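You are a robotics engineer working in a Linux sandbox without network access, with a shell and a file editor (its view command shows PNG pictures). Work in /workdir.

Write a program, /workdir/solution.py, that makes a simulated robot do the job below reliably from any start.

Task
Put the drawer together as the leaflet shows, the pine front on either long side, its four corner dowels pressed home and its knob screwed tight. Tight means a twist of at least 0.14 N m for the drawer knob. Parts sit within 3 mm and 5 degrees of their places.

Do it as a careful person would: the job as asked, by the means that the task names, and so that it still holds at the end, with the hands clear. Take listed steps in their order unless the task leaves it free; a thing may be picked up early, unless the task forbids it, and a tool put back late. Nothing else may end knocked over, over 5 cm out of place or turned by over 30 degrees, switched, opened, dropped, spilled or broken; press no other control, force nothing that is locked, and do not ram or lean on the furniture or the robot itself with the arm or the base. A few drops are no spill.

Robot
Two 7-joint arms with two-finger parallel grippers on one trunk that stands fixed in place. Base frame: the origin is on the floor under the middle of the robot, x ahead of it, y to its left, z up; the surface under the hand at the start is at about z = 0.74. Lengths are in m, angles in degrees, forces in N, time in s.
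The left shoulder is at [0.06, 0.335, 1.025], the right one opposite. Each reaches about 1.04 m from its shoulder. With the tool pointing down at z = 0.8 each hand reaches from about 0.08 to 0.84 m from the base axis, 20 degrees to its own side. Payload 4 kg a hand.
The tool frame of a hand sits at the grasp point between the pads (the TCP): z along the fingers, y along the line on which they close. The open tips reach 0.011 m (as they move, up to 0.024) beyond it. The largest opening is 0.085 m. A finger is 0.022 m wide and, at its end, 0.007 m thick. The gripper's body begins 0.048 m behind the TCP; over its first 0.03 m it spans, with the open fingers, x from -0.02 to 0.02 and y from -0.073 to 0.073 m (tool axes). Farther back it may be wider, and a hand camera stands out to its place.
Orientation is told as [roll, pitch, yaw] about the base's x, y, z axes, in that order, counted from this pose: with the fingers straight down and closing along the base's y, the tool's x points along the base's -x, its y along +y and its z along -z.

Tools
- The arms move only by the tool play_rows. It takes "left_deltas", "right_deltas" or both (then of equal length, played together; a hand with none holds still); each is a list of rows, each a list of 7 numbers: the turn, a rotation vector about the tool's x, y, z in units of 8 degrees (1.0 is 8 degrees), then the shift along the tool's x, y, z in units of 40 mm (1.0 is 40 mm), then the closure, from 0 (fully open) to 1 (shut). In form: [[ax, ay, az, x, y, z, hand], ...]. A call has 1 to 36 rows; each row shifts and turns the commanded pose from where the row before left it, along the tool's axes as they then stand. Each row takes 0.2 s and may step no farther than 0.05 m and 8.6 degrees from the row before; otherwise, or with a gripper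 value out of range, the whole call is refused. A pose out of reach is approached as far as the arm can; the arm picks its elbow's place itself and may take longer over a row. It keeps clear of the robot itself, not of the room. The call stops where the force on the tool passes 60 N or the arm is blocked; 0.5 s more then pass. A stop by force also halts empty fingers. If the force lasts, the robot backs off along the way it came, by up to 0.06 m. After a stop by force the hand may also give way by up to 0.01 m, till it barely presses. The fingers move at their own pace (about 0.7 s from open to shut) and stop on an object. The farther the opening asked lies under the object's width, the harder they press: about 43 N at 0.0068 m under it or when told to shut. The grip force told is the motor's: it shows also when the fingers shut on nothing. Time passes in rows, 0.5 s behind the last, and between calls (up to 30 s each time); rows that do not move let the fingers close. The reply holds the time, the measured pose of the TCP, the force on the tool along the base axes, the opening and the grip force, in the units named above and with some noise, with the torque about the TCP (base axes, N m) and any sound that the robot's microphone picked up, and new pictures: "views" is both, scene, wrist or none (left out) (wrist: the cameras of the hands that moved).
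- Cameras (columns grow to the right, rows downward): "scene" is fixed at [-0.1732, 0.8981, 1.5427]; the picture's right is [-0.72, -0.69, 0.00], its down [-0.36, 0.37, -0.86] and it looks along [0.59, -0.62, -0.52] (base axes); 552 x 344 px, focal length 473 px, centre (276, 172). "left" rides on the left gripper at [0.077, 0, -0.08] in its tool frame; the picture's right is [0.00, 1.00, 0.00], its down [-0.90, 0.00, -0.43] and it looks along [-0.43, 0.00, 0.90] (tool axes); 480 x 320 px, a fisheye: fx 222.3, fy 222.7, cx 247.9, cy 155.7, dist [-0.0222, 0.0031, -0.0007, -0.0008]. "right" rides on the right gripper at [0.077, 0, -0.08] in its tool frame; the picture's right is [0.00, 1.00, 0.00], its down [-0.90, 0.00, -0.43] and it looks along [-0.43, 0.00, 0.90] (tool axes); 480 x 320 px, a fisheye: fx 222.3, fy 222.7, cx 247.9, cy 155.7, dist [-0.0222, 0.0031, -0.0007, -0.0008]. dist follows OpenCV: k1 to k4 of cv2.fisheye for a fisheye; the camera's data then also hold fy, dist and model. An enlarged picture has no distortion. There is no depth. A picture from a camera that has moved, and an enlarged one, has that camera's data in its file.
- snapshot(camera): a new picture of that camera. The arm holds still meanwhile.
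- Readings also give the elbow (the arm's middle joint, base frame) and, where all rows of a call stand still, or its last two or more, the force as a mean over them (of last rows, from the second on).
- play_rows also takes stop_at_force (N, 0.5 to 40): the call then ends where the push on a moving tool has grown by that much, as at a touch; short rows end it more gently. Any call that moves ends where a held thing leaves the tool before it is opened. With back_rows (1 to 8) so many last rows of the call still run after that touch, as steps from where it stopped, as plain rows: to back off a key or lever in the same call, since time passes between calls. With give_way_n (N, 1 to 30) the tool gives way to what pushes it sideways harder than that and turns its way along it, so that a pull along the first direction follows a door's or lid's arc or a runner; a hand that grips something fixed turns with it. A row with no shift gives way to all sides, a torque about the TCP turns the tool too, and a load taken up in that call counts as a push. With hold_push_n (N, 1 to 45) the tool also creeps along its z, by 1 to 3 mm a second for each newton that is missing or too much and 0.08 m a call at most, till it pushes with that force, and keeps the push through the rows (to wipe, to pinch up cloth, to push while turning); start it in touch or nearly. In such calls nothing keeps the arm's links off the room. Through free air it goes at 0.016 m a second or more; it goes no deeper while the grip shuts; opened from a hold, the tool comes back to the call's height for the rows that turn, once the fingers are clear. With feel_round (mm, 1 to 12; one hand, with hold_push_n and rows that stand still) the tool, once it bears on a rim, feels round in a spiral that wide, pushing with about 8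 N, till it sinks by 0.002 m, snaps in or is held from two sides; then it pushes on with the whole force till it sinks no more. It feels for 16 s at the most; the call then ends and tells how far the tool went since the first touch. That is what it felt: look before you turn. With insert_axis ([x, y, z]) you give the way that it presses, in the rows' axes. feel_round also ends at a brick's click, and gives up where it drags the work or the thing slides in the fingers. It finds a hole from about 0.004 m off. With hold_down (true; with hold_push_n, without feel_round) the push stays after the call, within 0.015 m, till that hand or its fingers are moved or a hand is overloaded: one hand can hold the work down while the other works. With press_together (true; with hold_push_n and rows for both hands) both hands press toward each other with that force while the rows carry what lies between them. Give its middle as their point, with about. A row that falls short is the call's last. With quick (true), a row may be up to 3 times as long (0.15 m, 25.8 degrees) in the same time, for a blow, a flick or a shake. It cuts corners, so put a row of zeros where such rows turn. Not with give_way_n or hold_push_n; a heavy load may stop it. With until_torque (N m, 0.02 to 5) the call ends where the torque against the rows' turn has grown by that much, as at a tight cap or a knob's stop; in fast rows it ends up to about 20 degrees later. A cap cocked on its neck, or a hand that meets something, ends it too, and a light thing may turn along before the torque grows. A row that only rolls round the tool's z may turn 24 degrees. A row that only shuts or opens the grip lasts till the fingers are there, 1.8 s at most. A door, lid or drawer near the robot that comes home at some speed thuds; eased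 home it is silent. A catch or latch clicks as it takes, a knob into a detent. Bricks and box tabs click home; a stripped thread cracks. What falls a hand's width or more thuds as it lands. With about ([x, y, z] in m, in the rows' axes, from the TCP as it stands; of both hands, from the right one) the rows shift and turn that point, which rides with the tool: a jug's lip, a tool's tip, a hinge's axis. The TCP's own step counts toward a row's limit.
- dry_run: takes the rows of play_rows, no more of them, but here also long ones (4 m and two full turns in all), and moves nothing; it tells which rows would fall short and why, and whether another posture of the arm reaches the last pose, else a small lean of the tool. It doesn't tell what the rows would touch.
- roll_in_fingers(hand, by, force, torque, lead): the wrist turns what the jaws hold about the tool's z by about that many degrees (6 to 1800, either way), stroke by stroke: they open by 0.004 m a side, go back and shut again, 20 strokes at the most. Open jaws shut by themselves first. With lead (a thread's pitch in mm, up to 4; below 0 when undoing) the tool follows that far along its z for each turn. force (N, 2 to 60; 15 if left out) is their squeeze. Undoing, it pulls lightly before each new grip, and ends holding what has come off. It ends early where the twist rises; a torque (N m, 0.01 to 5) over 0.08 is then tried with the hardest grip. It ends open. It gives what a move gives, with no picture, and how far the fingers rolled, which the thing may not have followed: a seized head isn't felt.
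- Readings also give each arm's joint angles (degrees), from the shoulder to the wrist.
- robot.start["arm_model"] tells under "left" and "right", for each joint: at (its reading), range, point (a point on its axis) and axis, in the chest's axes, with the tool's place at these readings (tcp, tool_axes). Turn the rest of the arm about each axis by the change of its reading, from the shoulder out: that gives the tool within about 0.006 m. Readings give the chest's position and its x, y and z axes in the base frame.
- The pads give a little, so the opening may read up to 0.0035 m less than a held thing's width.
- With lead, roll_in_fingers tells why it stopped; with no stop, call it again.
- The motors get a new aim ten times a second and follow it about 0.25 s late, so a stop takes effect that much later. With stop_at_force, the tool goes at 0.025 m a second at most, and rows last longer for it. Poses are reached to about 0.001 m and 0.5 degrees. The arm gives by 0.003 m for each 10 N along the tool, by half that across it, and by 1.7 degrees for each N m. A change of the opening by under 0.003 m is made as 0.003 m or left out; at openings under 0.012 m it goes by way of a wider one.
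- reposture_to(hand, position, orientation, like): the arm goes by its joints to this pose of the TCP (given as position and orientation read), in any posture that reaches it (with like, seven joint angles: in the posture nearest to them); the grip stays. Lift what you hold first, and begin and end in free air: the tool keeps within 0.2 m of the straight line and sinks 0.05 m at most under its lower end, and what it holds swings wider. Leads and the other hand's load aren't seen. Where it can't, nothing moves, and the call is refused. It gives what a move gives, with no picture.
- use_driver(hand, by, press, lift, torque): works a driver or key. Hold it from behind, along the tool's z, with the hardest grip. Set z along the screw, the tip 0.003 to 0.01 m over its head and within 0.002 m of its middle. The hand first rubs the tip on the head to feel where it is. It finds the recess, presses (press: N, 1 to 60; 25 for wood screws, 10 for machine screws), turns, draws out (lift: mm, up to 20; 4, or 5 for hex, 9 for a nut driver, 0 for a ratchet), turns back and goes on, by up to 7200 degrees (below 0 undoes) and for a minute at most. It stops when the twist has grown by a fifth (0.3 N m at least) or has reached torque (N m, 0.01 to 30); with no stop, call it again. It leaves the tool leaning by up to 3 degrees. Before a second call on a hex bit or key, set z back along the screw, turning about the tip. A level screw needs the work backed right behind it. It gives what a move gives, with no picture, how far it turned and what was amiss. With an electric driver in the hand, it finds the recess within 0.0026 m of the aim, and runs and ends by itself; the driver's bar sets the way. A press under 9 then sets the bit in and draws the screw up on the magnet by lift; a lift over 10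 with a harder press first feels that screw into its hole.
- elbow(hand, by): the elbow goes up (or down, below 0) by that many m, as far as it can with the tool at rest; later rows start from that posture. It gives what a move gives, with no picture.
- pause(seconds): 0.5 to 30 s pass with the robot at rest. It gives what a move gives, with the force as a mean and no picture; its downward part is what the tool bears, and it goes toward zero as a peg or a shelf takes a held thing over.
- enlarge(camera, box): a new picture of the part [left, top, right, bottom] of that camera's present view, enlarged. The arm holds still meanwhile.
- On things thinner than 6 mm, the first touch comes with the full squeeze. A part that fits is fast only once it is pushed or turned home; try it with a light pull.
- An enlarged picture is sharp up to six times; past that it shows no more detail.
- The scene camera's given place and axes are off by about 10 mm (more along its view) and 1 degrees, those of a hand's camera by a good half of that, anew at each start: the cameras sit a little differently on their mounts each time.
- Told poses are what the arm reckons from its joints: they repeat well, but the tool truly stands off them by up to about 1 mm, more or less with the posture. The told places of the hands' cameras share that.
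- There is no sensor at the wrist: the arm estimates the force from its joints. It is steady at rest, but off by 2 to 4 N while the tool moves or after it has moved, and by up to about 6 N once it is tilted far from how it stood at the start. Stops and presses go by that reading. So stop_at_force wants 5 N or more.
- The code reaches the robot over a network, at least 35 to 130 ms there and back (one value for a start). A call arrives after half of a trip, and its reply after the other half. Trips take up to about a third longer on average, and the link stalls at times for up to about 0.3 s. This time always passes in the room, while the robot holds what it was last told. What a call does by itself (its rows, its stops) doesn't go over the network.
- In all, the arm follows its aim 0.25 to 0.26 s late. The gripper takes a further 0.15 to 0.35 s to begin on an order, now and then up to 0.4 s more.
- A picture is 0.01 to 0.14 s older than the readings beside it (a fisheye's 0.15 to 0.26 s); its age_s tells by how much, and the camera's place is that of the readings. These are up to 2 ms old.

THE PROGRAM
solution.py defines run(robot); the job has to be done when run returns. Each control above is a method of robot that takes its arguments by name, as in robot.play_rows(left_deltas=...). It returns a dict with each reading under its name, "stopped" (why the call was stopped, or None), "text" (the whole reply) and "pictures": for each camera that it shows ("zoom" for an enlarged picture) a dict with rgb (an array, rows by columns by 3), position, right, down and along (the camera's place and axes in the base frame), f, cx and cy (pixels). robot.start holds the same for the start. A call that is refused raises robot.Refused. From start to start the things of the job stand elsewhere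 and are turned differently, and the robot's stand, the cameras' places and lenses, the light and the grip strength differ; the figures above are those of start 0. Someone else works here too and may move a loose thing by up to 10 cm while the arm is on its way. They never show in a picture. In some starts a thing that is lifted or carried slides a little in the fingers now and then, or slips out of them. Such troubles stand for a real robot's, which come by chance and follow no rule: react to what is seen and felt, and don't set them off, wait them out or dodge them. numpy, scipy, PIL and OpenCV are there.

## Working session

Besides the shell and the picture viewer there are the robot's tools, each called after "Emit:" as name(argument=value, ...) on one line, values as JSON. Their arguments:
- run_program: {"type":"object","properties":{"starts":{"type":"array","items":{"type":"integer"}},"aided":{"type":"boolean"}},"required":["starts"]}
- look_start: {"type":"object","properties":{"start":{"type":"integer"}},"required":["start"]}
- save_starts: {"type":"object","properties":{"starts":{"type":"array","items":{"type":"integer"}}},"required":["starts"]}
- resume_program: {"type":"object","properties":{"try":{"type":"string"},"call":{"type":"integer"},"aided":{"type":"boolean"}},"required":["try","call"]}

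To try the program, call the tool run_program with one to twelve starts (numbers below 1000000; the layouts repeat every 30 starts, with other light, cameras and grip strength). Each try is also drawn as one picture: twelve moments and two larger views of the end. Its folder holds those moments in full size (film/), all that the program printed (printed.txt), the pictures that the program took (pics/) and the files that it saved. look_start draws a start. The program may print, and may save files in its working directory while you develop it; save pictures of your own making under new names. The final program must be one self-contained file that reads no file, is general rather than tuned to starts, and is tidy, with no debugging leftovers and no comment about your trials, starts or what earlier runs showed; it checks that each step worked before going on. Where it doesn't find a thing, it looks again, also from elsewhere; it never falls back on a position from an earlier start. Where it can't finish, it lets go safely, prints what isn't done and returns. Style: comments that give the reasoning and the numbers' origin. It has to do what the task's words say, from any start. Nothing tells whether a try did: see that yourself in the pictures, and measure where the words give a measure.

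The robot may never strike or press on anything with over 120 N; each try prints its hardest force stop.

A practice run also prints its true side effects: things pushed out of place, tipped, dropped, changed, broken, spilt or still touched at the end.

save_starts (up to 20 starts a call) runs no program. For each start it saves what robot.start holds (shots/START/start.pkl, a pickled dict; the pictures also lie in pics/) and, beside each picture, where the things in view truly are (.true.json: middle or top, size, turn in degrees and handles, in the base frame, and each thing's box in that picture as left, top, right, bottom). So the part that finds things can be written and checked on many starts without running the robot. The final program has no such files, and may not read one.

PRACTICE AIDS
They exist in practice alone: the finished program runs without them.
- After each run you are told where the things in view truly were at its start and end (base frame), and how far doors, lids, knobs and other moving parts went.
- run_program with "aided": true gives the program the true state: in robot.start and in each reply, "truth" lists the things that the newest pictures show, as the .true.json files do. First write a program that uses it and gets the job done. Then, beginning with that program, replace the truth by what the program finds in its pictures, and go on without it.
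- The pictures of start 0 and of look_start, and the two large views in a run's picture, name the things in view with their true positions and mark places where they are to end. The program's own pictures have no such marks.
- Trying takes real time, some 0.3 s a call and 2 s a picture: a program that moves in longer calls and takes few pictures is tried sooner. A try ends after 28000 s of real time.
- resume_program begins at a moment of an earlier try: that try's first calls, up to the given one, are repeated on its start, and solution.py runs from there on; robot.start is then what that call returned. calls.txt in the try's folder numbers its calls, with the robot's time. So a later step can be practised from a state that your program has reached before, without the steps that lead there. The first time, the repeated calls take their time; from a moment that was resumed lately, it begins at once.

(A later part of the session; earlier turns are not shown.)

Emit:
run_program(starts=[150,153,154,157,158,166,171,178])

```text
start 150: the program ran to its end; ended at 1246 s after 636 calls; force stops 0; side effects: none; picture: runs/047_start150/film.png
truly, at the start (base frame, m): drawer side middle [0.75, 0.375, 0.782], turned -90.0 degrees; drawer side middle [0.75, 0.327, 0.782], turned 90.0 degrees; drawer back middle [0.67, -0.18, 0.782], turned 0.0 degrees; pine drawer front middle [0.67, -0.25, 0.779], turned 0.0 degrees; long divider middle [0.67, -0.1, 0.78], turned 0.0 degrees; long divider middle [0.67, -0.138, 0.78], turned 0.0 degrees; short divider middle [0.585, 0.375, 0.78], turned -90.0 degrees; short divider middle [0.585, 0.337, 0.78], turned -90.0 degrees; short divider middle [0.585, 0.299, 0.78], turned -90.0 degrees; short divider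 middle [0.585, 0.261, 0.78], turned -90.0 degrees; pencil trough middle [0.765, 0.06, 0.764], turned -90.0 degrees; drawer knob middle [0.545, 0.22, 0.767], turned -90.0 degrees; drawer bottom middle [0.615, 0.06, 0.764], turned -90.0 degrees; drawer board middle [0.67, 0.06, 0.756], turned -90.0 degrees
truly, at the end (base frame, m): drawer side middle [0.614, 0.169, 0.788], turned -90.0 degrees; drawer side middle [0.616, -0.049, 0.788], turned 90.0 degrees; drawer back middle [0.679, 0.06, 0.788], turned 90.0 degrees; pine drawer front middle [0.545, 0.059, 0.788], turned -90.0 degrees; long divider middle [0.645, 0.06, 0.786], turned 90.0 degrees; long divider middle [0.585, 0.059, 0.786], turned 91.0 degrees; short divider middle [0.614, 0.136, 0.786], turned -89.0 degrees; short divider middle [0.615, 0.086, 0.786], turned -89.0 degrees; short divider middle [0.616, 0.034, 0.786], turned -89.0 degrees; short divider middle [0.616, -0.016, 0.786], turned -89.0 degrees; pencil trough middle [0.616, 0.061, 0.801], turned -89.0 degrees; drawer knob middle [0.533, 0.059, 0.788], turned -90.0 degrees; walnut dowel middle [0.55, 0.168, 0.792], turned -123.0 degrees; walnut dowel middle [0.678, 0.169, 0.792], turned -155.0 degrees; walnut dowel middle [0.552, -0.05, 0.792], turned -143.0 degrees; walnut dowel middle [0.68, -0.049, 0.792], turned -92.0 degrees
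The drawer is assembled.

start 153: the program ran to its end; ended at 1294 s after 635 calls; force stops 0; side effects: none; picture: runs/047_start153/film.png
truly, at the start (base frame, m): drawer side middle [0.75, 0.275, 0.782], turned -90.0 degrees; drawer side middle [0.75, 0.227, 0.782], turned 90.0 degrees; drawer back middle [0.67, -0.28, 0.782], turned 0.0 degrees; pine drawer front middle [0.67, -0.35, 0.779], turned 0.0 degrees; long divider middle [0.67, -0.2, 0.78], turned 0.0 degrees; long divider middle [0.67, -0.238, 0.78], turned 0.0 degrees; short divider middle [0.585, 0.275, 0.78], turned -90.0 degrees; short divider middle [0.585, 0.237, 0.78], turned -90.0 degrees; short divider middle [0.585, 0.199, 0.78], turned -90.0 degrees; short divider middle [0.585, 0.161, 0.78], turned -90.0 degrees; pencil trough middle [0.765, -0.04, 0.764], turned -90.0 degrees; drawer knob middle [0.545, 0.12, 0.767], turned -90.0 degrees; walnut dowel middle [0.715, 0.172, 0.78], turned -90.0 degrees; walnut dowel middle [0.765, 0.172, 0.78], turned -90.0 degrees; walnut dowel middle [0.765, 0.134, 0.78], turned -90.0 degrees; drawer bottom middle [0.615, -0.04, 0.764], turned -90.0 degrees
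truly, at the end (base frame, m): drawer side middle [0.615, 0.068, 0.788], turned -90.0 degrees; drawer side middle [0.616, -0.15, 0.788], turned 90.0 degrees; drawer back middle [0.679, -0.04, 0.788], turned 90.0 degrees; pine drawer front middle [0.546, -0.04, 0.788], turned -90.0 degrees; long divider middle [0.646, -0.04, 0.786], turned 90.0 degrees; long divider middle [0.586, -0.041, 0.786], turned 90.0 degrees; short divider middle [0.615, 0.036, 0.786], turned -90.0 degrees; short divider middle [0.615, -0.014, 0.786], turned -90.0 degrees; short divider middle [0.616, -0.066, 0.786], turned -90.0 degrees; short divider middle [0.616, -0.116, 0.786], turned -90.0 degrees; pencil trough middle [0.616, -0.041, 0.801], turned -90.0 degrees; drawer knob middle [0.533, -0.041, 0.788], turned -90.0 degrees; walnut dowel middle [0.551, 0.068, 0.792], turned -118.0 degrees; walnut dowel middle [0.679, 0.069, 0.792], turned -99.0 degrees; walnut dowel middle [0.552, -0.15, 0.792], turned -139.0 degrees; walnut dowel middle [0.68, -0.149, 0.792], turned -96.0 degrees
The drawer is assembled.

start 154: the program ran to its end; ended at 1448 s after 680 calls; force stops 0; side effects: none; picture: runs/047_start154/film.png
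truly, at the start (base frame, m): drawer side middle [0.7, 0.375, 0.782], turned -90.0 degrees; drawer side middle [0.7, 0.327, 0.782], turned 90.0 degrees; drawer back middle [0.62, -0.18, 0.782], turned 0.0 degrees; pine drawer front middle [0.62, -0.25, 0.779], turned 0.0 degrees; long divider middle [0.62, -0.1, 0.78], turned 0.0 degrees; long divider middle [0.62, -0.138, 0.78], turned 0.0 degrees; short divider middle [0.535, 0.375, 0.78], turned -90.0 degrees; short divider middle [0.535, 0.337, 0.78], turned -90.0 degrees; short divider middle [0.535, 0.299, 0.78], turned -90.0 degrees; short divider middle [0.535, 0.261, 0.78], turned -90.0 degrees; pencil trough middle [0.715, 0.06, 0.764], turned -90.0 degrees; drawer knob middle [0.53, 0.22, 0.767], turned 130.0 degrees; drawer bottom middle [0.565, 0.06, 0.764], turned -90.0 degrees; drawer board middle [0.62, 0.06, 0.756], turned -90.0 degrees
truly, at the end (base frame, m): drawer side middle [0.564, 0.169, 0.788], turned -90.0 degrees; drawer side middle [0.566, -0.049, 0.788], turned 90.0 degrees; drawer back middle [0.629, 0.06, 0.788], turned 90.0 degrees; pine drawer front middle [0.495, 0.059, 0.788], turned -90.0 degrees; long divider middle [0.595, 0.06, 0.786], turned 90.0 degrees; long divider middle [0.535, 0.059, 0.786], turned 90.0 degrees; short divider middle [0.564, 0.136, 0.786], turned -89.0 degrees; short divider middle [0.565, 0.086, 0.786], turned -89.0 degrees; short divider middle [0.565, 0.034, 0.786], turned -89.0 degrees; short divider middle [0.566, -0.016, 0.786], turned -89.0 degrees; pencil trough middle [0.565, 0.061, 0.801], turned -90.0 degrees; drawer knob middle [0.483, 0.059, 0.788], turned 90.0 degrees; walnut dowel middle [0.5, 0.168, 0.792], turned -175.0 degrees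; walnut dowel middle [0.628, 0.169, 0.792], turned 167.0 degrees; walnut dowel middle [0.502, -0.05, 0.792], turned -31.0 degrees; walnut dowel middle [0.63, -0.049, 0.792], turned -142.0 degrees
Trying again: the left hand was stopped: stopped in row 1 (left hand): the held thing left the tool; the commanded pose is now the measured one.
The drawer is assembled.

start 157: the program ran to its end; ended at 1473 s after 691 calls; force stops 0; side effects: none; picture: runs/047_start157/film.png
truly, at the start (base frame, m): drawer side middle [0.7, 0.275, 0.782], turned -90.0 degrees; drawer side middle [0.7, 0.227, 0.782], turned 90.0 degrees; drawer back middle [0.62, -0.28, 0.782], turned 0.0 degrees; pine drawer front middle [0.62, -0.35, 0.779], turned 0.0 degrees; long divider middle [0.62, -0.2, 0.78], turned 0.0 degrees; long divider middle [0.62, -0.238, 0.78], turned 0.0 degrees; short divider middle [0.535, 0.275, 0.78], turned -90.0 degrees; short divider middle [0.535, 0.237, 0.78], turned -90.0 degrees; short divider middle [0.535, 0.199, 0.78], turned -90.0 degrees; short divider middle [0.535, 0.161, 0.78], turned -90.0 degrees; pencil trough middle [0.705, -0.031, 0.764], turned 77.0 degrees; drawer knob middle [0.549, 0.113, 0.767], turned 63.0 degrees; drawer bottom middle [0.565, -0.04, 0.764], turned -90.0 degrees; drawer board middle [0.62, -0.04, 0.756], turned -90.0 degrees
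truly, at the end (base frame, m): drawer side middle [0.565, 0.069, 0.788], turned -90.0 degrees; drawer side middle [0.565, -0.149, 0.788], turned 90.0 degrees; drawer back middle [0.629, -0.04, 0.788], turned 90.0 degrees; pine drawer front middle [0.495, -0.04, 0.788], turned -90.0 degrees; long divider middle [0.595, -0.04, 0.786], turned 90.0 degrees; long divider middle [0.535, -0.041, 0.786], turned 90.0 degrees; short divider middle [0.565, 0.036, 0.786], turned -90.0 degrees; short divider middle [0.565, -0.014, 0.786], turned -90.0 degrees; short divider middle [0.565, -0.066, 0.786], turned -90.0 degrees; short divider middle [0.566, -0.116, 0.786], turned -90.0 degrees; pencil trough middle [0.565, -0.04, 0.801], turned 90.0 degrees; drawer knob middle [0.483, -0.04, 0.788], turned 90.0 degrees; walnut dowel middle [0.501, 0.069, 0.792], turned -96.0 degrees; walnut dowel middle [0.629, 0.069, 0.792], turned -166.0 degrees; walnut dowel middle [0.501, -0.149, 0.792], turned -133.0 degrees; walnut dowel middle [0.629, -0.149, 0.792], turned -89.0 degrees
Trying again: the knob has come off.
The drawer is assembled.

start 158: the program ran to its end; ended at 1272 s after 642 calls; force stops 0; side effects: none; picture: runs/047_start158/film.png
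truly, at the start (base frame, m): drawer side middle [0.75, 0.375, 0.782], turned -90.0 degrees; drawer side middle [0.75, 0.327, 0.782], turned 90.0 degrees; drawer back middle [0.67, -0.18, 0.782], turned 0.0 degrees; pine drawer front middle [0.67, -0.25, 0.779], turned 0.0 degrees; long divider middle [0.67, -0.1, 0.78], turned 0.0 degrees; long divider middle [0.67, -0.138, 0.78], turned 0.0 degrees; short divider middle [0.585, 0.375, 0.78], turned -90.0 degrees; short divider middle [0.585, 0.337, 0.78], turned -90.0 degrees; short divider middle [0.585, 0.299, 0.78], turned -90.0 degrees; short divider middle [0.585, 0.261, 0.78], turned -90.0 degrees; pencil trough middle [0.765, 0.06, 0.764], turned -90.0 degrees; drawer knob middle [0.53, 0.212, 0.767], turned -57.0 degrees; walnut dowel middle [0.715, 0.272, 0.78], turned -90.0 degrees; walnut dowel middle [0.765, 0.272, 0.78], turned -90.0 degrees; walnut dowel middle [0.715, 0.234, 0.78], turned -90.0 degrees; walnut dowel middle [0.765, 0.234, 0.78], turned -90.0 degrees
truly, at the end (base frame, m): drawer side middle [0.616, 0.169, 0.788], turned -90.0 degrees; drawer side middle [0.615, -0.049, 0.788], turned 90.0 degrees; drawer back middle [0.679, 0.06, 0.788], turned 90.0 degrees; pine drawer front middle [0.545, 0.061, 0.788], turned -90.0 degrees; long divider middle [0.645, 0.06, 0.786], turned 90.0 degrees; long divider middle [0.585, 0.06, 0.786], turned 90.0 degrees; short divider middle [0.615, 0.137, 0.786], turned -90.0 degrees; short divider middle [0.615, 0.087, 0.786], turned -90.0 degrees; short divider middle [0.615, 0.035, 0.786], turned -90.0 degrees; short divider middle [0.615, -0.015, 0.786], turned -90.0 degrees; pencil trough middle [0.615, 0.061, 0.801], turned -90.0 degrees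; drawer knob middle [0.533, 0.061, 0.788], turned -90.0 degrees; walnut dowel middle [0.552, 0.17, 0.792], turned -135.0 degrees; walnut dowel middle [0.68, 0.169, 0.792], turned -149.0 degrees; walnut dowel middle [0.55, -0.048, 0.792], turned -146.0 degrees; walnut dowel middle [0.678, -0.049, 0.792], turned -87.0 degrees
The drawer is assembled.

start 166: the program ran to its end; ended at 1376 s after 671 calls; force stops 0; side effects: none; picture: runs/047_start166/film.png
truly, at the start (base frame, m): drawer side middle [0.75, 0.425, 0.782], turned -90.0 degrees; drawer side middle [0.75, 0.377, 0.782], turned 90.0 degrees; drawer back middle [0.67, -0.13, 0.782], turned 0.0 degrees; pine drawer front middle [0.67, -0.2, 0.779], turned 0.0 degrees; long divider middle [0.67, -0.05, 0.78], turned 0.0 degrees; long divider middle [0.67, -0.088, 0.78], turned 0.0 degrees; short divider middle [0.585, 0.425, 0.78], turned -90.0 degrees; short divider middle [0.585, 0.387, 0.78], turned -90.0 degrees; short divider middle [0.585, 0.349, 0.78], turned -90.0 degrees; short divider middle [0.585, 0.311, 0.78], turned -90.0 degrees; pencil trough middle [0.787, 0.069, 0.764], turned 96.0 degrees; drawer knob middle [0.582, 0.272, 0.767], turned -127.0 degrees; drawer bottom middle [0.615, 0.11, 0.764], turned -90.0 degrees; drawer board middle [0.67, 0.11, 0.756], turned -90.0 degrees
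truly, at the end (base frame, m): drawer side middle [0.615, 0.219, 0.788], turned -90.0 degrees; drawer side middle [0.616, 0.0, 0.788], turned 90.0 degrees; drawer back middle [0.679, 0.11, 0.788], turned 90.0 degrees; pine drawer front middle [0.545, 0.109, 0.788], turned -90.0 degrees; long divider middle [0.645, 0.109, 0.786], turned -90.0 degrees; long divider middle [0.585, 0.109, 0.786], turned 90.0 degrees; short divider middle [0.615, 0.185, 0.786], turned -90.0 degrees; short divider middle [0.615, 0.135, 0.786], turned -90.0 degrees; short divider middle [0.616, 0.083, 0.786], turned -90.0 degrees; short divider middle [0.616, 0.033, 0.786], turned -90.0 degrees; pencil trough middle [0.615, 0.11, 0.801], turned 90.0 degrees; drawer knob middle [0.533, 0.109, 0.788], turned 90.0 degrees; walnut dowel middle [0.551, 0.218, 0.792], turned -108.0 degrees; walnut dowel middle [0.679, 0.219, 0.792], turned -56.0 degrees; walnut dowel middle [0.552, 0.0, 0.792], turned 150.0 degrees; walnut dowel middle [0.68, 0.001, 0.792], turned -122.0 degrees
Trying again: the left side is not in its place.
The drawer is assembled.

start 171: the program ran to its end; ended at 1371 s after 657 calls; force stops 0; side effects: none; picture: runs/047_start171/film.png
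truly, at the start (base frame, m): drawer side middle [0.7, 0.425, 0.782], turned -90.0 degrees; drawer side middle [0.7, 0.377, 0.782], turned 90.0 degrees; drawer back middle [0.62, -0.13, 0.782], turned 0.0 degrees; pine drawer front middle [0.62, -0.2, 0.779], turned 0.0 degrees; long divider middle [0.62, -0.05, 0.78], turned 0.0 degrees; long divider middle [0.62, -0.088, 0.78], turned 0.0 degrees; short divider middle [0.535, 0.425, 0.78], turned -90.0 degrees; short divider middle [0.535, 0.387, 0.78], turned -90.0 degrees; short divider middle [0.535, 0.349, 0.78], turned -90.0 degrees; short divider middle [0.535, 0.311, 0.78], turned -90.0 degrees; pencil trough middle [0.682, 0.078, 0.764], turned -89.0 degrees; drawer knob middle [0.495, 0.27, 0.767], turned -90.0 degrees; drawer bottom middle [0.565, 0.11, 0.764], turned -90.0 degrees; drawer board middle [0.62, 0.11, 0.756], turned -90.0 degrees
truly, at the end (base frame, m): drawer side middle [0.564, 0.219, 0.788], turned -90.0 degrees; drawer side middle [0.564, 0.0, 0.788], turned 90.0 degrees; drawer back middle [0.628, 0.11, 0.788], turned 90.0 degrees; pine drawer front middle [0.495, 0.109, 0.788], turned -90.0 degrees; long divider middle [0.594, 0.109, 0.786], turned -90.0 degrees; long divider middle [0.534, 0.109, 0.786], turned 90.0 degrees; short divider middle [0.564, 0.185, 0.786], turned -90.0 degrees; short divider middle [0.564, 0.135, 0.786], turned -90.0 degrees; short divider middle [0.564, 0.083, 0.786], turned -90.0 degrees; short divider middle [0.564, 0.033, 0.786], turned -90.0 degrees; pencil trough middle [0.564, 0.11, 0.801], turned -90.0 degrees; drawer knob middle [0.482, 0.109, 0.788], turned 90.0 degrees; walnut dowel middle [0.5, 0.218, 0.792], turned -54.0 degrees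; walnut dowel middle [0.628, 0.219, 0.792], turned 161.0 degrees; walnut dowel middle [0.501, 0.0, 0.792], turned 1.0 degrees; walnut dowel middle [0.629, 0.001, 0.792], turned -147.0 degrees
The drawer is assembled.

start 178: the program ran to its end; ended at 1288 s after 644 calls; force stops 0; side effects: none; picture: runs/047_start178/film.png
truly, at the start (base frame, m): drawer side middle [0.75, 0.375, 0.782], turned -90.0 degrees; drawer side middle [0.75, 0.327, 0.782], turned 90.0 degrees; drawer back middle [0.67, -0.18, 0.782], turned 0.0 degrees; pine drawer front middle [0.67, -0.25, 0.779], turned 0.0 degrees; long divider middle [0.67, -0.1, 0.78], turned 0.0 degrees; long divider middle [0.67, -0.138, 0.78], turned 0.0 degrees; short divider middle [0.585, 0.375, 0.78], turned -90.0 degrees; short divider middle [0.585, 0.337, 0.78], turned -90.0 degrees; short divider middle [0.585, 0.299, 0.78], turned -90.0 degrees; short divider middle [0.585, 0.261, 0.78], turned -90.0 degrees; pencil trough middle [0.765, 0.06, 0.764], turned -90.0 degrees; drawer knob middle [0.545, 0.22, 0.767], turned -90.0 degrees; walnut dowel middle [0.715, 0.272, 0.78], turned -90.0 degrees; walnut dowel middle [0.765, 0.272, 0.78], turned -90.0 degrees; walnut dowel middle [0.715, 0.234, 0.78], turned -90.0 degrees; walnut dowel middle [0.765, 0.234, 0.78], turned -90.0 degrees
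truly, at the end (base frame, m): drawer side middle [0.616, 0.169, 0.788], turned -90.0 degrees; drawer side middle [0.615, -0.049, 0.788], turned 90.0 degrees; drawer back middle [0.679, 0.06, 0.788], turned 90.0 degrees; pine drawer front middle [0.546, 0.06, 0.788], turned -90.0 degrees; long divider middle [0.645, 0.06, 0.786], turned 90.0 degrees; long divider middle [0.585, 0.06, 0.786], turned 90.0 degrees; short divider middle [0.615, 0.136, 0.786], turned -90.0 degrees; short divider middle [0.615, 0.086, 0.786], turned -90.0 degrees; short divider middle [0.615, 0.034, 0.786], turned -90.0 degrees; short divider middle [0.615, -0.016, 0.786], turned -90.0 degrees; pencil trough middle [0.615, 0.06, 0.801], turned -90.0 degrees; drawer knob middle [0.533, 0.06, 0.788], turned 90.0 degrees; walnut dowel middle [0.551, 0.169, 0.792], turned -128.0 degrees; walnut dowel middle [0.679, 0.169, 0.792], turned -144.0 degrees; walnut dowel middle [0.551, -0.049, 0.792], turned 178.0 degrees; walnut dowel middle [0.679, -0.049, 0.792], turned -97.0 degrees
Trying again: the knob has moved.
The drawer is assembled.
```

```bash
cd /workdir; for f in runs/047*/log.txt; do t=$(grep -E "\] twist" $f | awk '{print $5}' | tr '\n' ' '); echo "$f $t snaps $(grep -c 'pressed.*snap' $f) presses $(grep -c 'pressed' $f) $(grep -c REFUSED $f) $(grep -c VETO $f)"; done | cut -c6-160; echo; grep -n -B14 -A12 "RECOVER" runs/047_start157/log.txt | cut -c1-170; echo; grep -n -B10 -A10 "RECOVER" runs/047_start166/log.txt | cut -c1-170
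```

```text
047_start150/log.txt 0.27 0.3 0.25 0.51  snaps 4 presses 4 0 1
047_start153/log.txt 0.37 0.39 0.38  snaps 4 presses 4 0 0
047_start154/log.txt 0.29 0.33 0.35  snaps 4 presses 4 0 2
047_start157/log.txt 0.07 0.07 0.46 0.35  snaps 4 presses 4 1 1
047_start158/log.txt 0.37 0.44 0.29  snaps 4 presses 4 0 5
047_start166/log.txt 0.31 0.36 0.32  snaps 4 presses 4 0 5
047_start171/log.txt -0.1 0.06 -0.1 -0.16 0.4 0.29 0.26 0.25  snaps 4 presses 4 1 1
047_start178/log.txt 0.32 0.46 0.29  snaps 4 presses 4 0 3

245-[534 1030s 1361r]  pick cost 2.1 w26 [7. 7.] grip [-13.   0.  13.] x[-50   0 -87] z[ 87   0 -50] | left [551.3 121.4 786.2] lean[-35.5   8.8] b78 left [465.9 -38.7 80
246-[537 1042s 1368r]   confirm knob  [-0.6  0.8  0.2 -0.8 -1.3 -0.6] [29. 45.] 
247-[540 1047s 1372r]   grasp 25.6 [ 1.4 -0.5  0. ]
248-[545 1065s 1388r]   watch right [ 418.6 -223.1  867.2] lean[ 59.1 -10.3] b80
249-[547 1065s 1389r]   follow bottom [ 0.3 -0.2 -0.   0.  -0.  -0. ] [234.  39.  53.] 
250-[547 1065s 1390r]   sight [ 3.  -0.2  1.7 -2.2  6.7  1. ] [35. 54.] rel seat [-23.    0.4  -0.2] d053_sight
251-[551 1068s 1394r]   follow bottom [ 0.  -0.3  0.   0.  -0.   0. ] [193.  53.  54.] 
252-[551 1068s 1394r]   sight [-1.5  0.5  1.3 -1.1 -0.9  0.6] [31. 62.] rel seat [-16.7   0.2  -2. ] d054_sight
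253-[556 1075s 1403r]    stop left stopped in row 4 (left hand): the force on the tool changed by as much as w F [ 0.1 -1.2 -2.4] w 25.6
254-[558 1075s 1405r]   follow bottom [ 0.7 -0.2  0.   0.   0.  -0. ] [179.  33.  55.] VETO
255-[558 1075s 1405r]   sight [-0.3 -0.5  0.1 -0.1 -1.5  0.3] [28. 64.] rel seat [-12.   1.   0.] d055_sight
256-[562 1089s 1462r]    sweep 0 23.5 [ 0.1 -1.7 -3.2] 19.1
257-[563 1092s 1466r]    sweep 0 33 [ 2.2 -1.1 -1.5] 0.1
258-[564 1092s 1467r]   confirm knob LOST [ 0.  0.  0.  0. -0.  0.] [29. 19.] d056_confirm
259:[564 1092s 1467r] RECOVER knob Mishap('the knob has come off')
260-[565 1093s 1468r]  survey [478.4 -38.8 763.8]
261-[573 1108s 1481r]   follow racks [ 0.2  0.2 -0.  -0.   0.  -0. ] [446.  64.  65.] 
262-[573 1108s 1482r]   follow bottom [-0.3 -0.1 -0.1 -0.   0.   0. ] [1509.   72.   72.] 
263-[575 1126s 1515r]   seek knob ('[403.  -62.4 751.5] x[-22 -35 -91] z[-76 -52  38]', [45.43, 0.9]) d057_seek
264-[575 1126s 1515r] INSTALL knob [403.  -62.4 751.5] x[-22 -35 -91] z[-76 -52  38]
265-[575 1126s 1515r]  pick cost 1.8 w26 [7. 7.] grip [-13.   0.  13.] x[-50   0 -87] z[ 87   0 -50] | right [397.9 -67.4 768.9] lean[ 8.3 -3.4] b32 right [466.2 -35.5 80
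266-[578 1145s 1527r]   confirm knob  [ 0.   0.  -0.4  0.6 -1.2 -0.4] [23. 87.] 
267-[582 1151s 1531r]   grasp 25.6 [-2.2  1.8 -0.3]
268-[587 1165s 1546r]   UNWIND left [418.4 145.1 868.1] lean[-58.9 -10. ] b-80 [-14.  42.  -0. 130. -81.  60. 171.]
269-[589 1173s 1553r]     reposture_to left [ -4.   3.  14. 112.  -1.  64.  19.] [-25.   4.  -9. 111.   1.  64.  16.] [ 1.  -0.8  0.8  0.2  0.4 -0.1]
270-[591 1180s 1560r]   UNWIND left [417.7 145.3 867.8] lean[-59.1 -10.2] b-80 [-25.  44. -14. 130. -79.  51. 170.]
271-[593 1186s 1567r]     reposture_to left [-15.   4.   2. 111.  -0.  65.  17.] [-32.   5. -16. 111.   1.  65.  15.] [-0.1  0.   0.1  0.1 -0.1 -0. ]

43-[123 291s 300r]   follow bottom [ 0.   0.7 -0.   0.   0.   0. ] [119.  83.  90.] 
44-[123 291s 300r]   sight [-0.2 -0.6  0.2  0.1 -0.2 -0. ] [72. 83.] rel seat [-0.4  0.7 15.4] d008_sight
45-[128 298s 309r]    stop left stopped in row 6 (left hand): the force on the tool changed by as much as w F [-0.1  2.   1.4] w 12.0
46-[130 298s 310r]   follow bottom [ 0.   1.3 -0.  -0.  -0.   0.1] [68. 78. 84.] 
47-[130 298s 310r]   sight [ 0.2 -0.1 -0.4  0.1  0.   0.1] [70. 84.] rel seat [0.3 0.8 7.6] d009_sight
48-[131 315s 353r]    stop left stopped in row 2 (left hand): it sank and bears again, or is held from two  F [-0.7  1.6  1.6] w 12.0
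49-[131 315s 353r]     the left tool went since the first touch: [0.0006, 0.0017, -0.0001]
50-[132 316s 355r]   let go [ 1.1  2.  -0.4] [-1.8  2.1  6.7]
51-[136 319s 360r]   follow bottom [ 1.   0.  -0.  -0.  -0.   0.1] [43. 18. 89.] 
52-[136 319s 360r]   inspect None [ 0.2  2.3 -0.6 -0.4  0.4 -0.1] [99.16, 0.7] d010_inspect
53:[136 319s 360r] RECOVER left side Mishap('the left side is not in its place')
54-[137 321s 361r]  survey [615.9 219.8 764.9]
55-[148 349s 381r]   follow racks [-0.1  0.  -0.  -0.   0.  -0. ] [1023.   67.   67.] 
56-[148 349s 381r]   follow bottom [-0.2  1.9 -0.  -0.   0.  -0.2] [449.  59.  81.] 
57-[148 349s 387r]   seek left side ('[616.1 219.8 788.8] x[-100    0    0] z[  0   0 100]', [183.46, 0.79]) d011_seek
58-[148 349s 387r] INSTALL left side [616.1 219.8 788.8] x[-100    0    0] z[  0   0 100]
59-[150 365s 396r]   watch right [520.   54.4 868.6] lean[ 52. -30.] b60
60-[152 365s 397r]   follow bottom [-0.5  0.1 -0.   0.   0.   0.4] [40. 64. 74.] 
61-[152 365s 397r]   inspect -0.3 [ 0.3  0.5 -0.5 -0.4 -0.1 -0.2] [121.47, 0.75] d012_inspect
62-[152 365s 397r] INSTALL back [ 670.7 -129.6  783.2] x[100   0   0] z[  0   0 100]
63-[152 365s 399r]  pick cost 3.7 w12 [7. 7.] grip [-15.6   0.   26.9] x[87  0 50] z[ 50   0 -87] | right [ 655.2 -129.6  810.1] lean[ -0.1 -30. ] b0 right [679.9  94.9 8
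```

```bash
cd /workdir && grep -h -B2 -A2 REFUSED runs/047*/log.txt | cut -c1-260; echo; grep -A14 "RECOVER" runs/047_start154/log.txt | cut -c1-150 | head -20; echo; for f in runs/047*/log.txt; do echo "$f: unwinds $(grep -c UNWIND $f) feel $(grep -c 'since the first' $f) $(grep -h 'heard' $f | sed 's/.*heard//' | cut -c1-30 | sort | uniq -c | tr -s ' \n' ' ')"; done | cut -c6-220
```

```text
[508 961s 1310r]  pick cost 3.6 w37 [7. 7.] grip [ 7.7  0.  28.9] x[-97   0  26] z[-26   0 -97] | right [703.5 -37.7 793. ] lean[14.5 -3.1] b76 right [565.7 -46.4 835.6] lean[15.  0.] b90
[510 971s 1315r]   UNWIND right [703.4 -37.3 838. ] lean[14.5 -3.1] b76 [  27.   61.   23.   49.  145.  -69. -108.]
[511 976s 1318r] REFUSED reposture_to was refused: it found no way there; nothing moved
[512 980s 1320r]   UNWIND right [703.7 -37.7 838. ] lean[14.5 -3.2] b76 [  28.   61.   26.   48.  142.  -70. -107.]
[514 1000s 1330r]     reposture_to right [  44.    5.   67.  113.  175.  -65. -156.] [-25.   4.  -9. 111.   1.  65.  16.] [ 1.2 -0.7 -0.6  0.1  0.2 -0.3]
--
[327 632s 739r]  pick cost 0.6 w6 [7. 7.] grip [ 0.5  0.  29.1] x[97  0 26] z[ 26   0 -97] | left [621.  -50.1 809.1] lean[ -0.3 -15. ] b0 left [595.5 110.1 815. ] lean[-15.  -0.] b-90
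[328 639s 744r]   UNWIND right [ 360.2 -420.3 1000.2] lean[-0. -0.] b0 [  41.    5.   63.  113.  175.  -65. -156.]
[329 640s 745r] REFUSED reposture_to was refused: it found no way there; nothing moved
[330 642s 746r]   UNWIND right [ 359.9 -420.  1000. ] lean[-0.  0.] b0 [  56.   12.   86.  113.  167.  -67. -145.]
[332 660s 758r]     reposture_to right [  57.   18.   94.  113.  160.  -70. -136.] [-28.   5. -12. 111.   1.  65.  16.] [ 0.9 -0.9  1.2 -0.1 -0.   0.1]

[387 778s 943r] RECOVER short divider 1 Mishap('the left hand was stopped: stopped in row 1 (left hand): the held thing left the tool; the commanded p
[388 779s 945r]  survey [535.2 260.4 764. ]
[396 794s 958r]   follow racks [ 0.1 -0.   0.   0.  -0.  -0. ] [1220.   62.   63.] 
[396 794s 959r]   follow bottom [ 0.3  0.1 -0.  -0.   0.   0.1] [715.  71.  72.] 
[396 794s 967r]   seek short divider 1 ('[533.8 260.4 780.1] x[100   0  -1] z[  1   0 100]', [200.23, 0.9]) d035_seek
[396 794s 967r] INSTALL short divider 1 [533.8 260.4 780.1] x[100   0  -1] z[  1   0 100]
[396 794s 967r]  pick cost 1.0 w6 [7.  4.5] grip [-6.1  0.  22.9] x[97  0 26] z[ 26   0 -97] | left [527.8 260.4 803.3] lean[ -0.1 -14.7] b0 left [559
[398 806s 975r]   confirm short divider 1  [-0.2  0.4 -0.2  0.2  0.1  0. ] [34. 90.] 
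[404 815s 983r]   grasp 6.0 [1.5 1.8 0.5]
[407 825s 994r]   UNWIND right [ 534.5 -168.2  865.5] lean[ 52.1 -30.2] b60 [ -25.   46.  -18.  126. -102.   45.  172.]
[409 832s 1001r]     reposture_to right [-16.   4.   1. 111.   0.  65.  17.] [-25.   4.  -9. 111.   1.  65.  16.] [ 0.7 -0.5 -0.7 -0.  -0.   0.1]
[411 842s 1010r]   watch right [ 534.5 -169.4  863.9] lean[ 51.8 -30.2] b60
[413 842s 1012r]   follow bottom [ 0.2  0.2  0.   0.  -0.   0.1] [344.  76.  78.] 
[413 842s 1012r]   sight [-0.1  0.4  0.   0.7  0.4  0.1] [65. 83.] rel seat [ 0.7 -0.9 62.7] d036_sight
[413 842s 1012r]   flips [21.5  4.6  4.6 21.5]

047_start150/log.txt: unwinds 3 feel 1  4 : snap 1 : snap -106/1000.3:-2,1,-0 27 1 : snap -125/998.3:-1,-0,0 21/ 1 : snap 27/846.2:-1,1,-1 8/838 1 : snap 29/845.8:-4,0,1 8/838. 
047_start153/log.txt: unwinds 3 feel 0  4 : snap 1 : snap -128/1000.8:-1,-2,1 10 1 : snap -128/999.6:0,-2,-1 22/ 1 : snap 27/846.1:-2,0,-2 8/838 1 : snap 29/845.9:-2,-1,1 8/838 
047_start154/log.txt: unwinds 8 feel 1  4 : snap 1 : snap -125/998.9:0,0,0 21/84 1 : snap 28/845.9:0,0,1 9/837.9 1 : snap 28/846.3:2,2,0 8/837.8 1 : snap 28/846.5:1,1,-0 8/837. 
047_start157/log.txt: unwinds 8 feel 3  4 : snap 1 : snap -125/998.1:1,-1,-0 22/ 1 : snap -128/1001.6:0,-1,-1 89 1 : snap 28/845.3:1,-2,-0 8/838 1 : snap 29/845.3:1,-1,-1 8/838 
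047_start158/log.txt: unwinds 4 feel 0  4 : snap 1 : snap -107/1000.4:0,0,1 28/8 1 : snap -124/998.7:-1,1,-1 23/ 1 : snap 27/846.8:0,2,1 9/838.1 1 : snap 28/846.2:-1,1,-0 8/838 
047_start166/log.txt: unwinds 2 feel 5  4 : snap 1 : snap -70/1002.6:-1,-0,0 28/ 1 : snap 27/846.6:0,0,0 8/839.1 1 : snap 27/846.9:-1,1,1 8/839. 1 : snap 30/840.8:-2,1,2 8/838. 
047_start171/log.txt: unwinds 7 feel 2  4 : snap 1 : snap 16/856.3:0,0,-2 18/837 1 : snap 26/846.7:0,-2,-1 8/838 1 : snap 26/847.2:-0,-0,-3 9/83 1 : snap 30/843.2:-1,0,-2 5/838 
047_start178/log.txt: unwinds 3 feel 1  4 : snap 1 : snap -108/1001.8:2,0,1 30/8 1 : snap -127/1001.4:1,-1,0 19/ 1 : snap 28/846.4:0,0,2 8/838.3 1 : snap 29/846.4:-0,-0,2 8/838 
```

```bash
cd /workdir && sed -n 1,30p dev/show.py; python3 dev/show.py 047_start157 1 d053 d054 d055 d056 2>&1 | tail -3
```

```text
# python3 dev/show.py RUN d001[:name] ...  overlays of the stored state on the stored views
exec(open('/workdir/dev/lib.py').read())
def load(run,tag):
    f=glob.glob(f'/workdir/runs/{run}/{tag}*.pkl')[0]; d=loadv(f); W=world(np.eye(4))
    for t,(n,p,l,s) in zip(W,d['state']): t.pose=p; t.lost=l; t.seated=s
    return d['views'],W
if __name__=='__main__' and 'show' in sys.argv[0]:
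    ims=[]; sc=float(sys.argv[2])
    for a in sys.argv[3:]:
        tag,_,nm=a.partition(':'); V,W=load(sys.argv[1],tag); W=[t for t in W if not t.lost]
        T=[t for t in W if nm in t.name]; O=[t for t in W if t not in T]
        ims+=[draw(v,T,O,sc,.85) if T else cv2.resize(v.picture['rgb'][:,:,::-1],None,fx=sc,fy=sc) for v in V]
    grid(ims,int(1650/480/sc))
```

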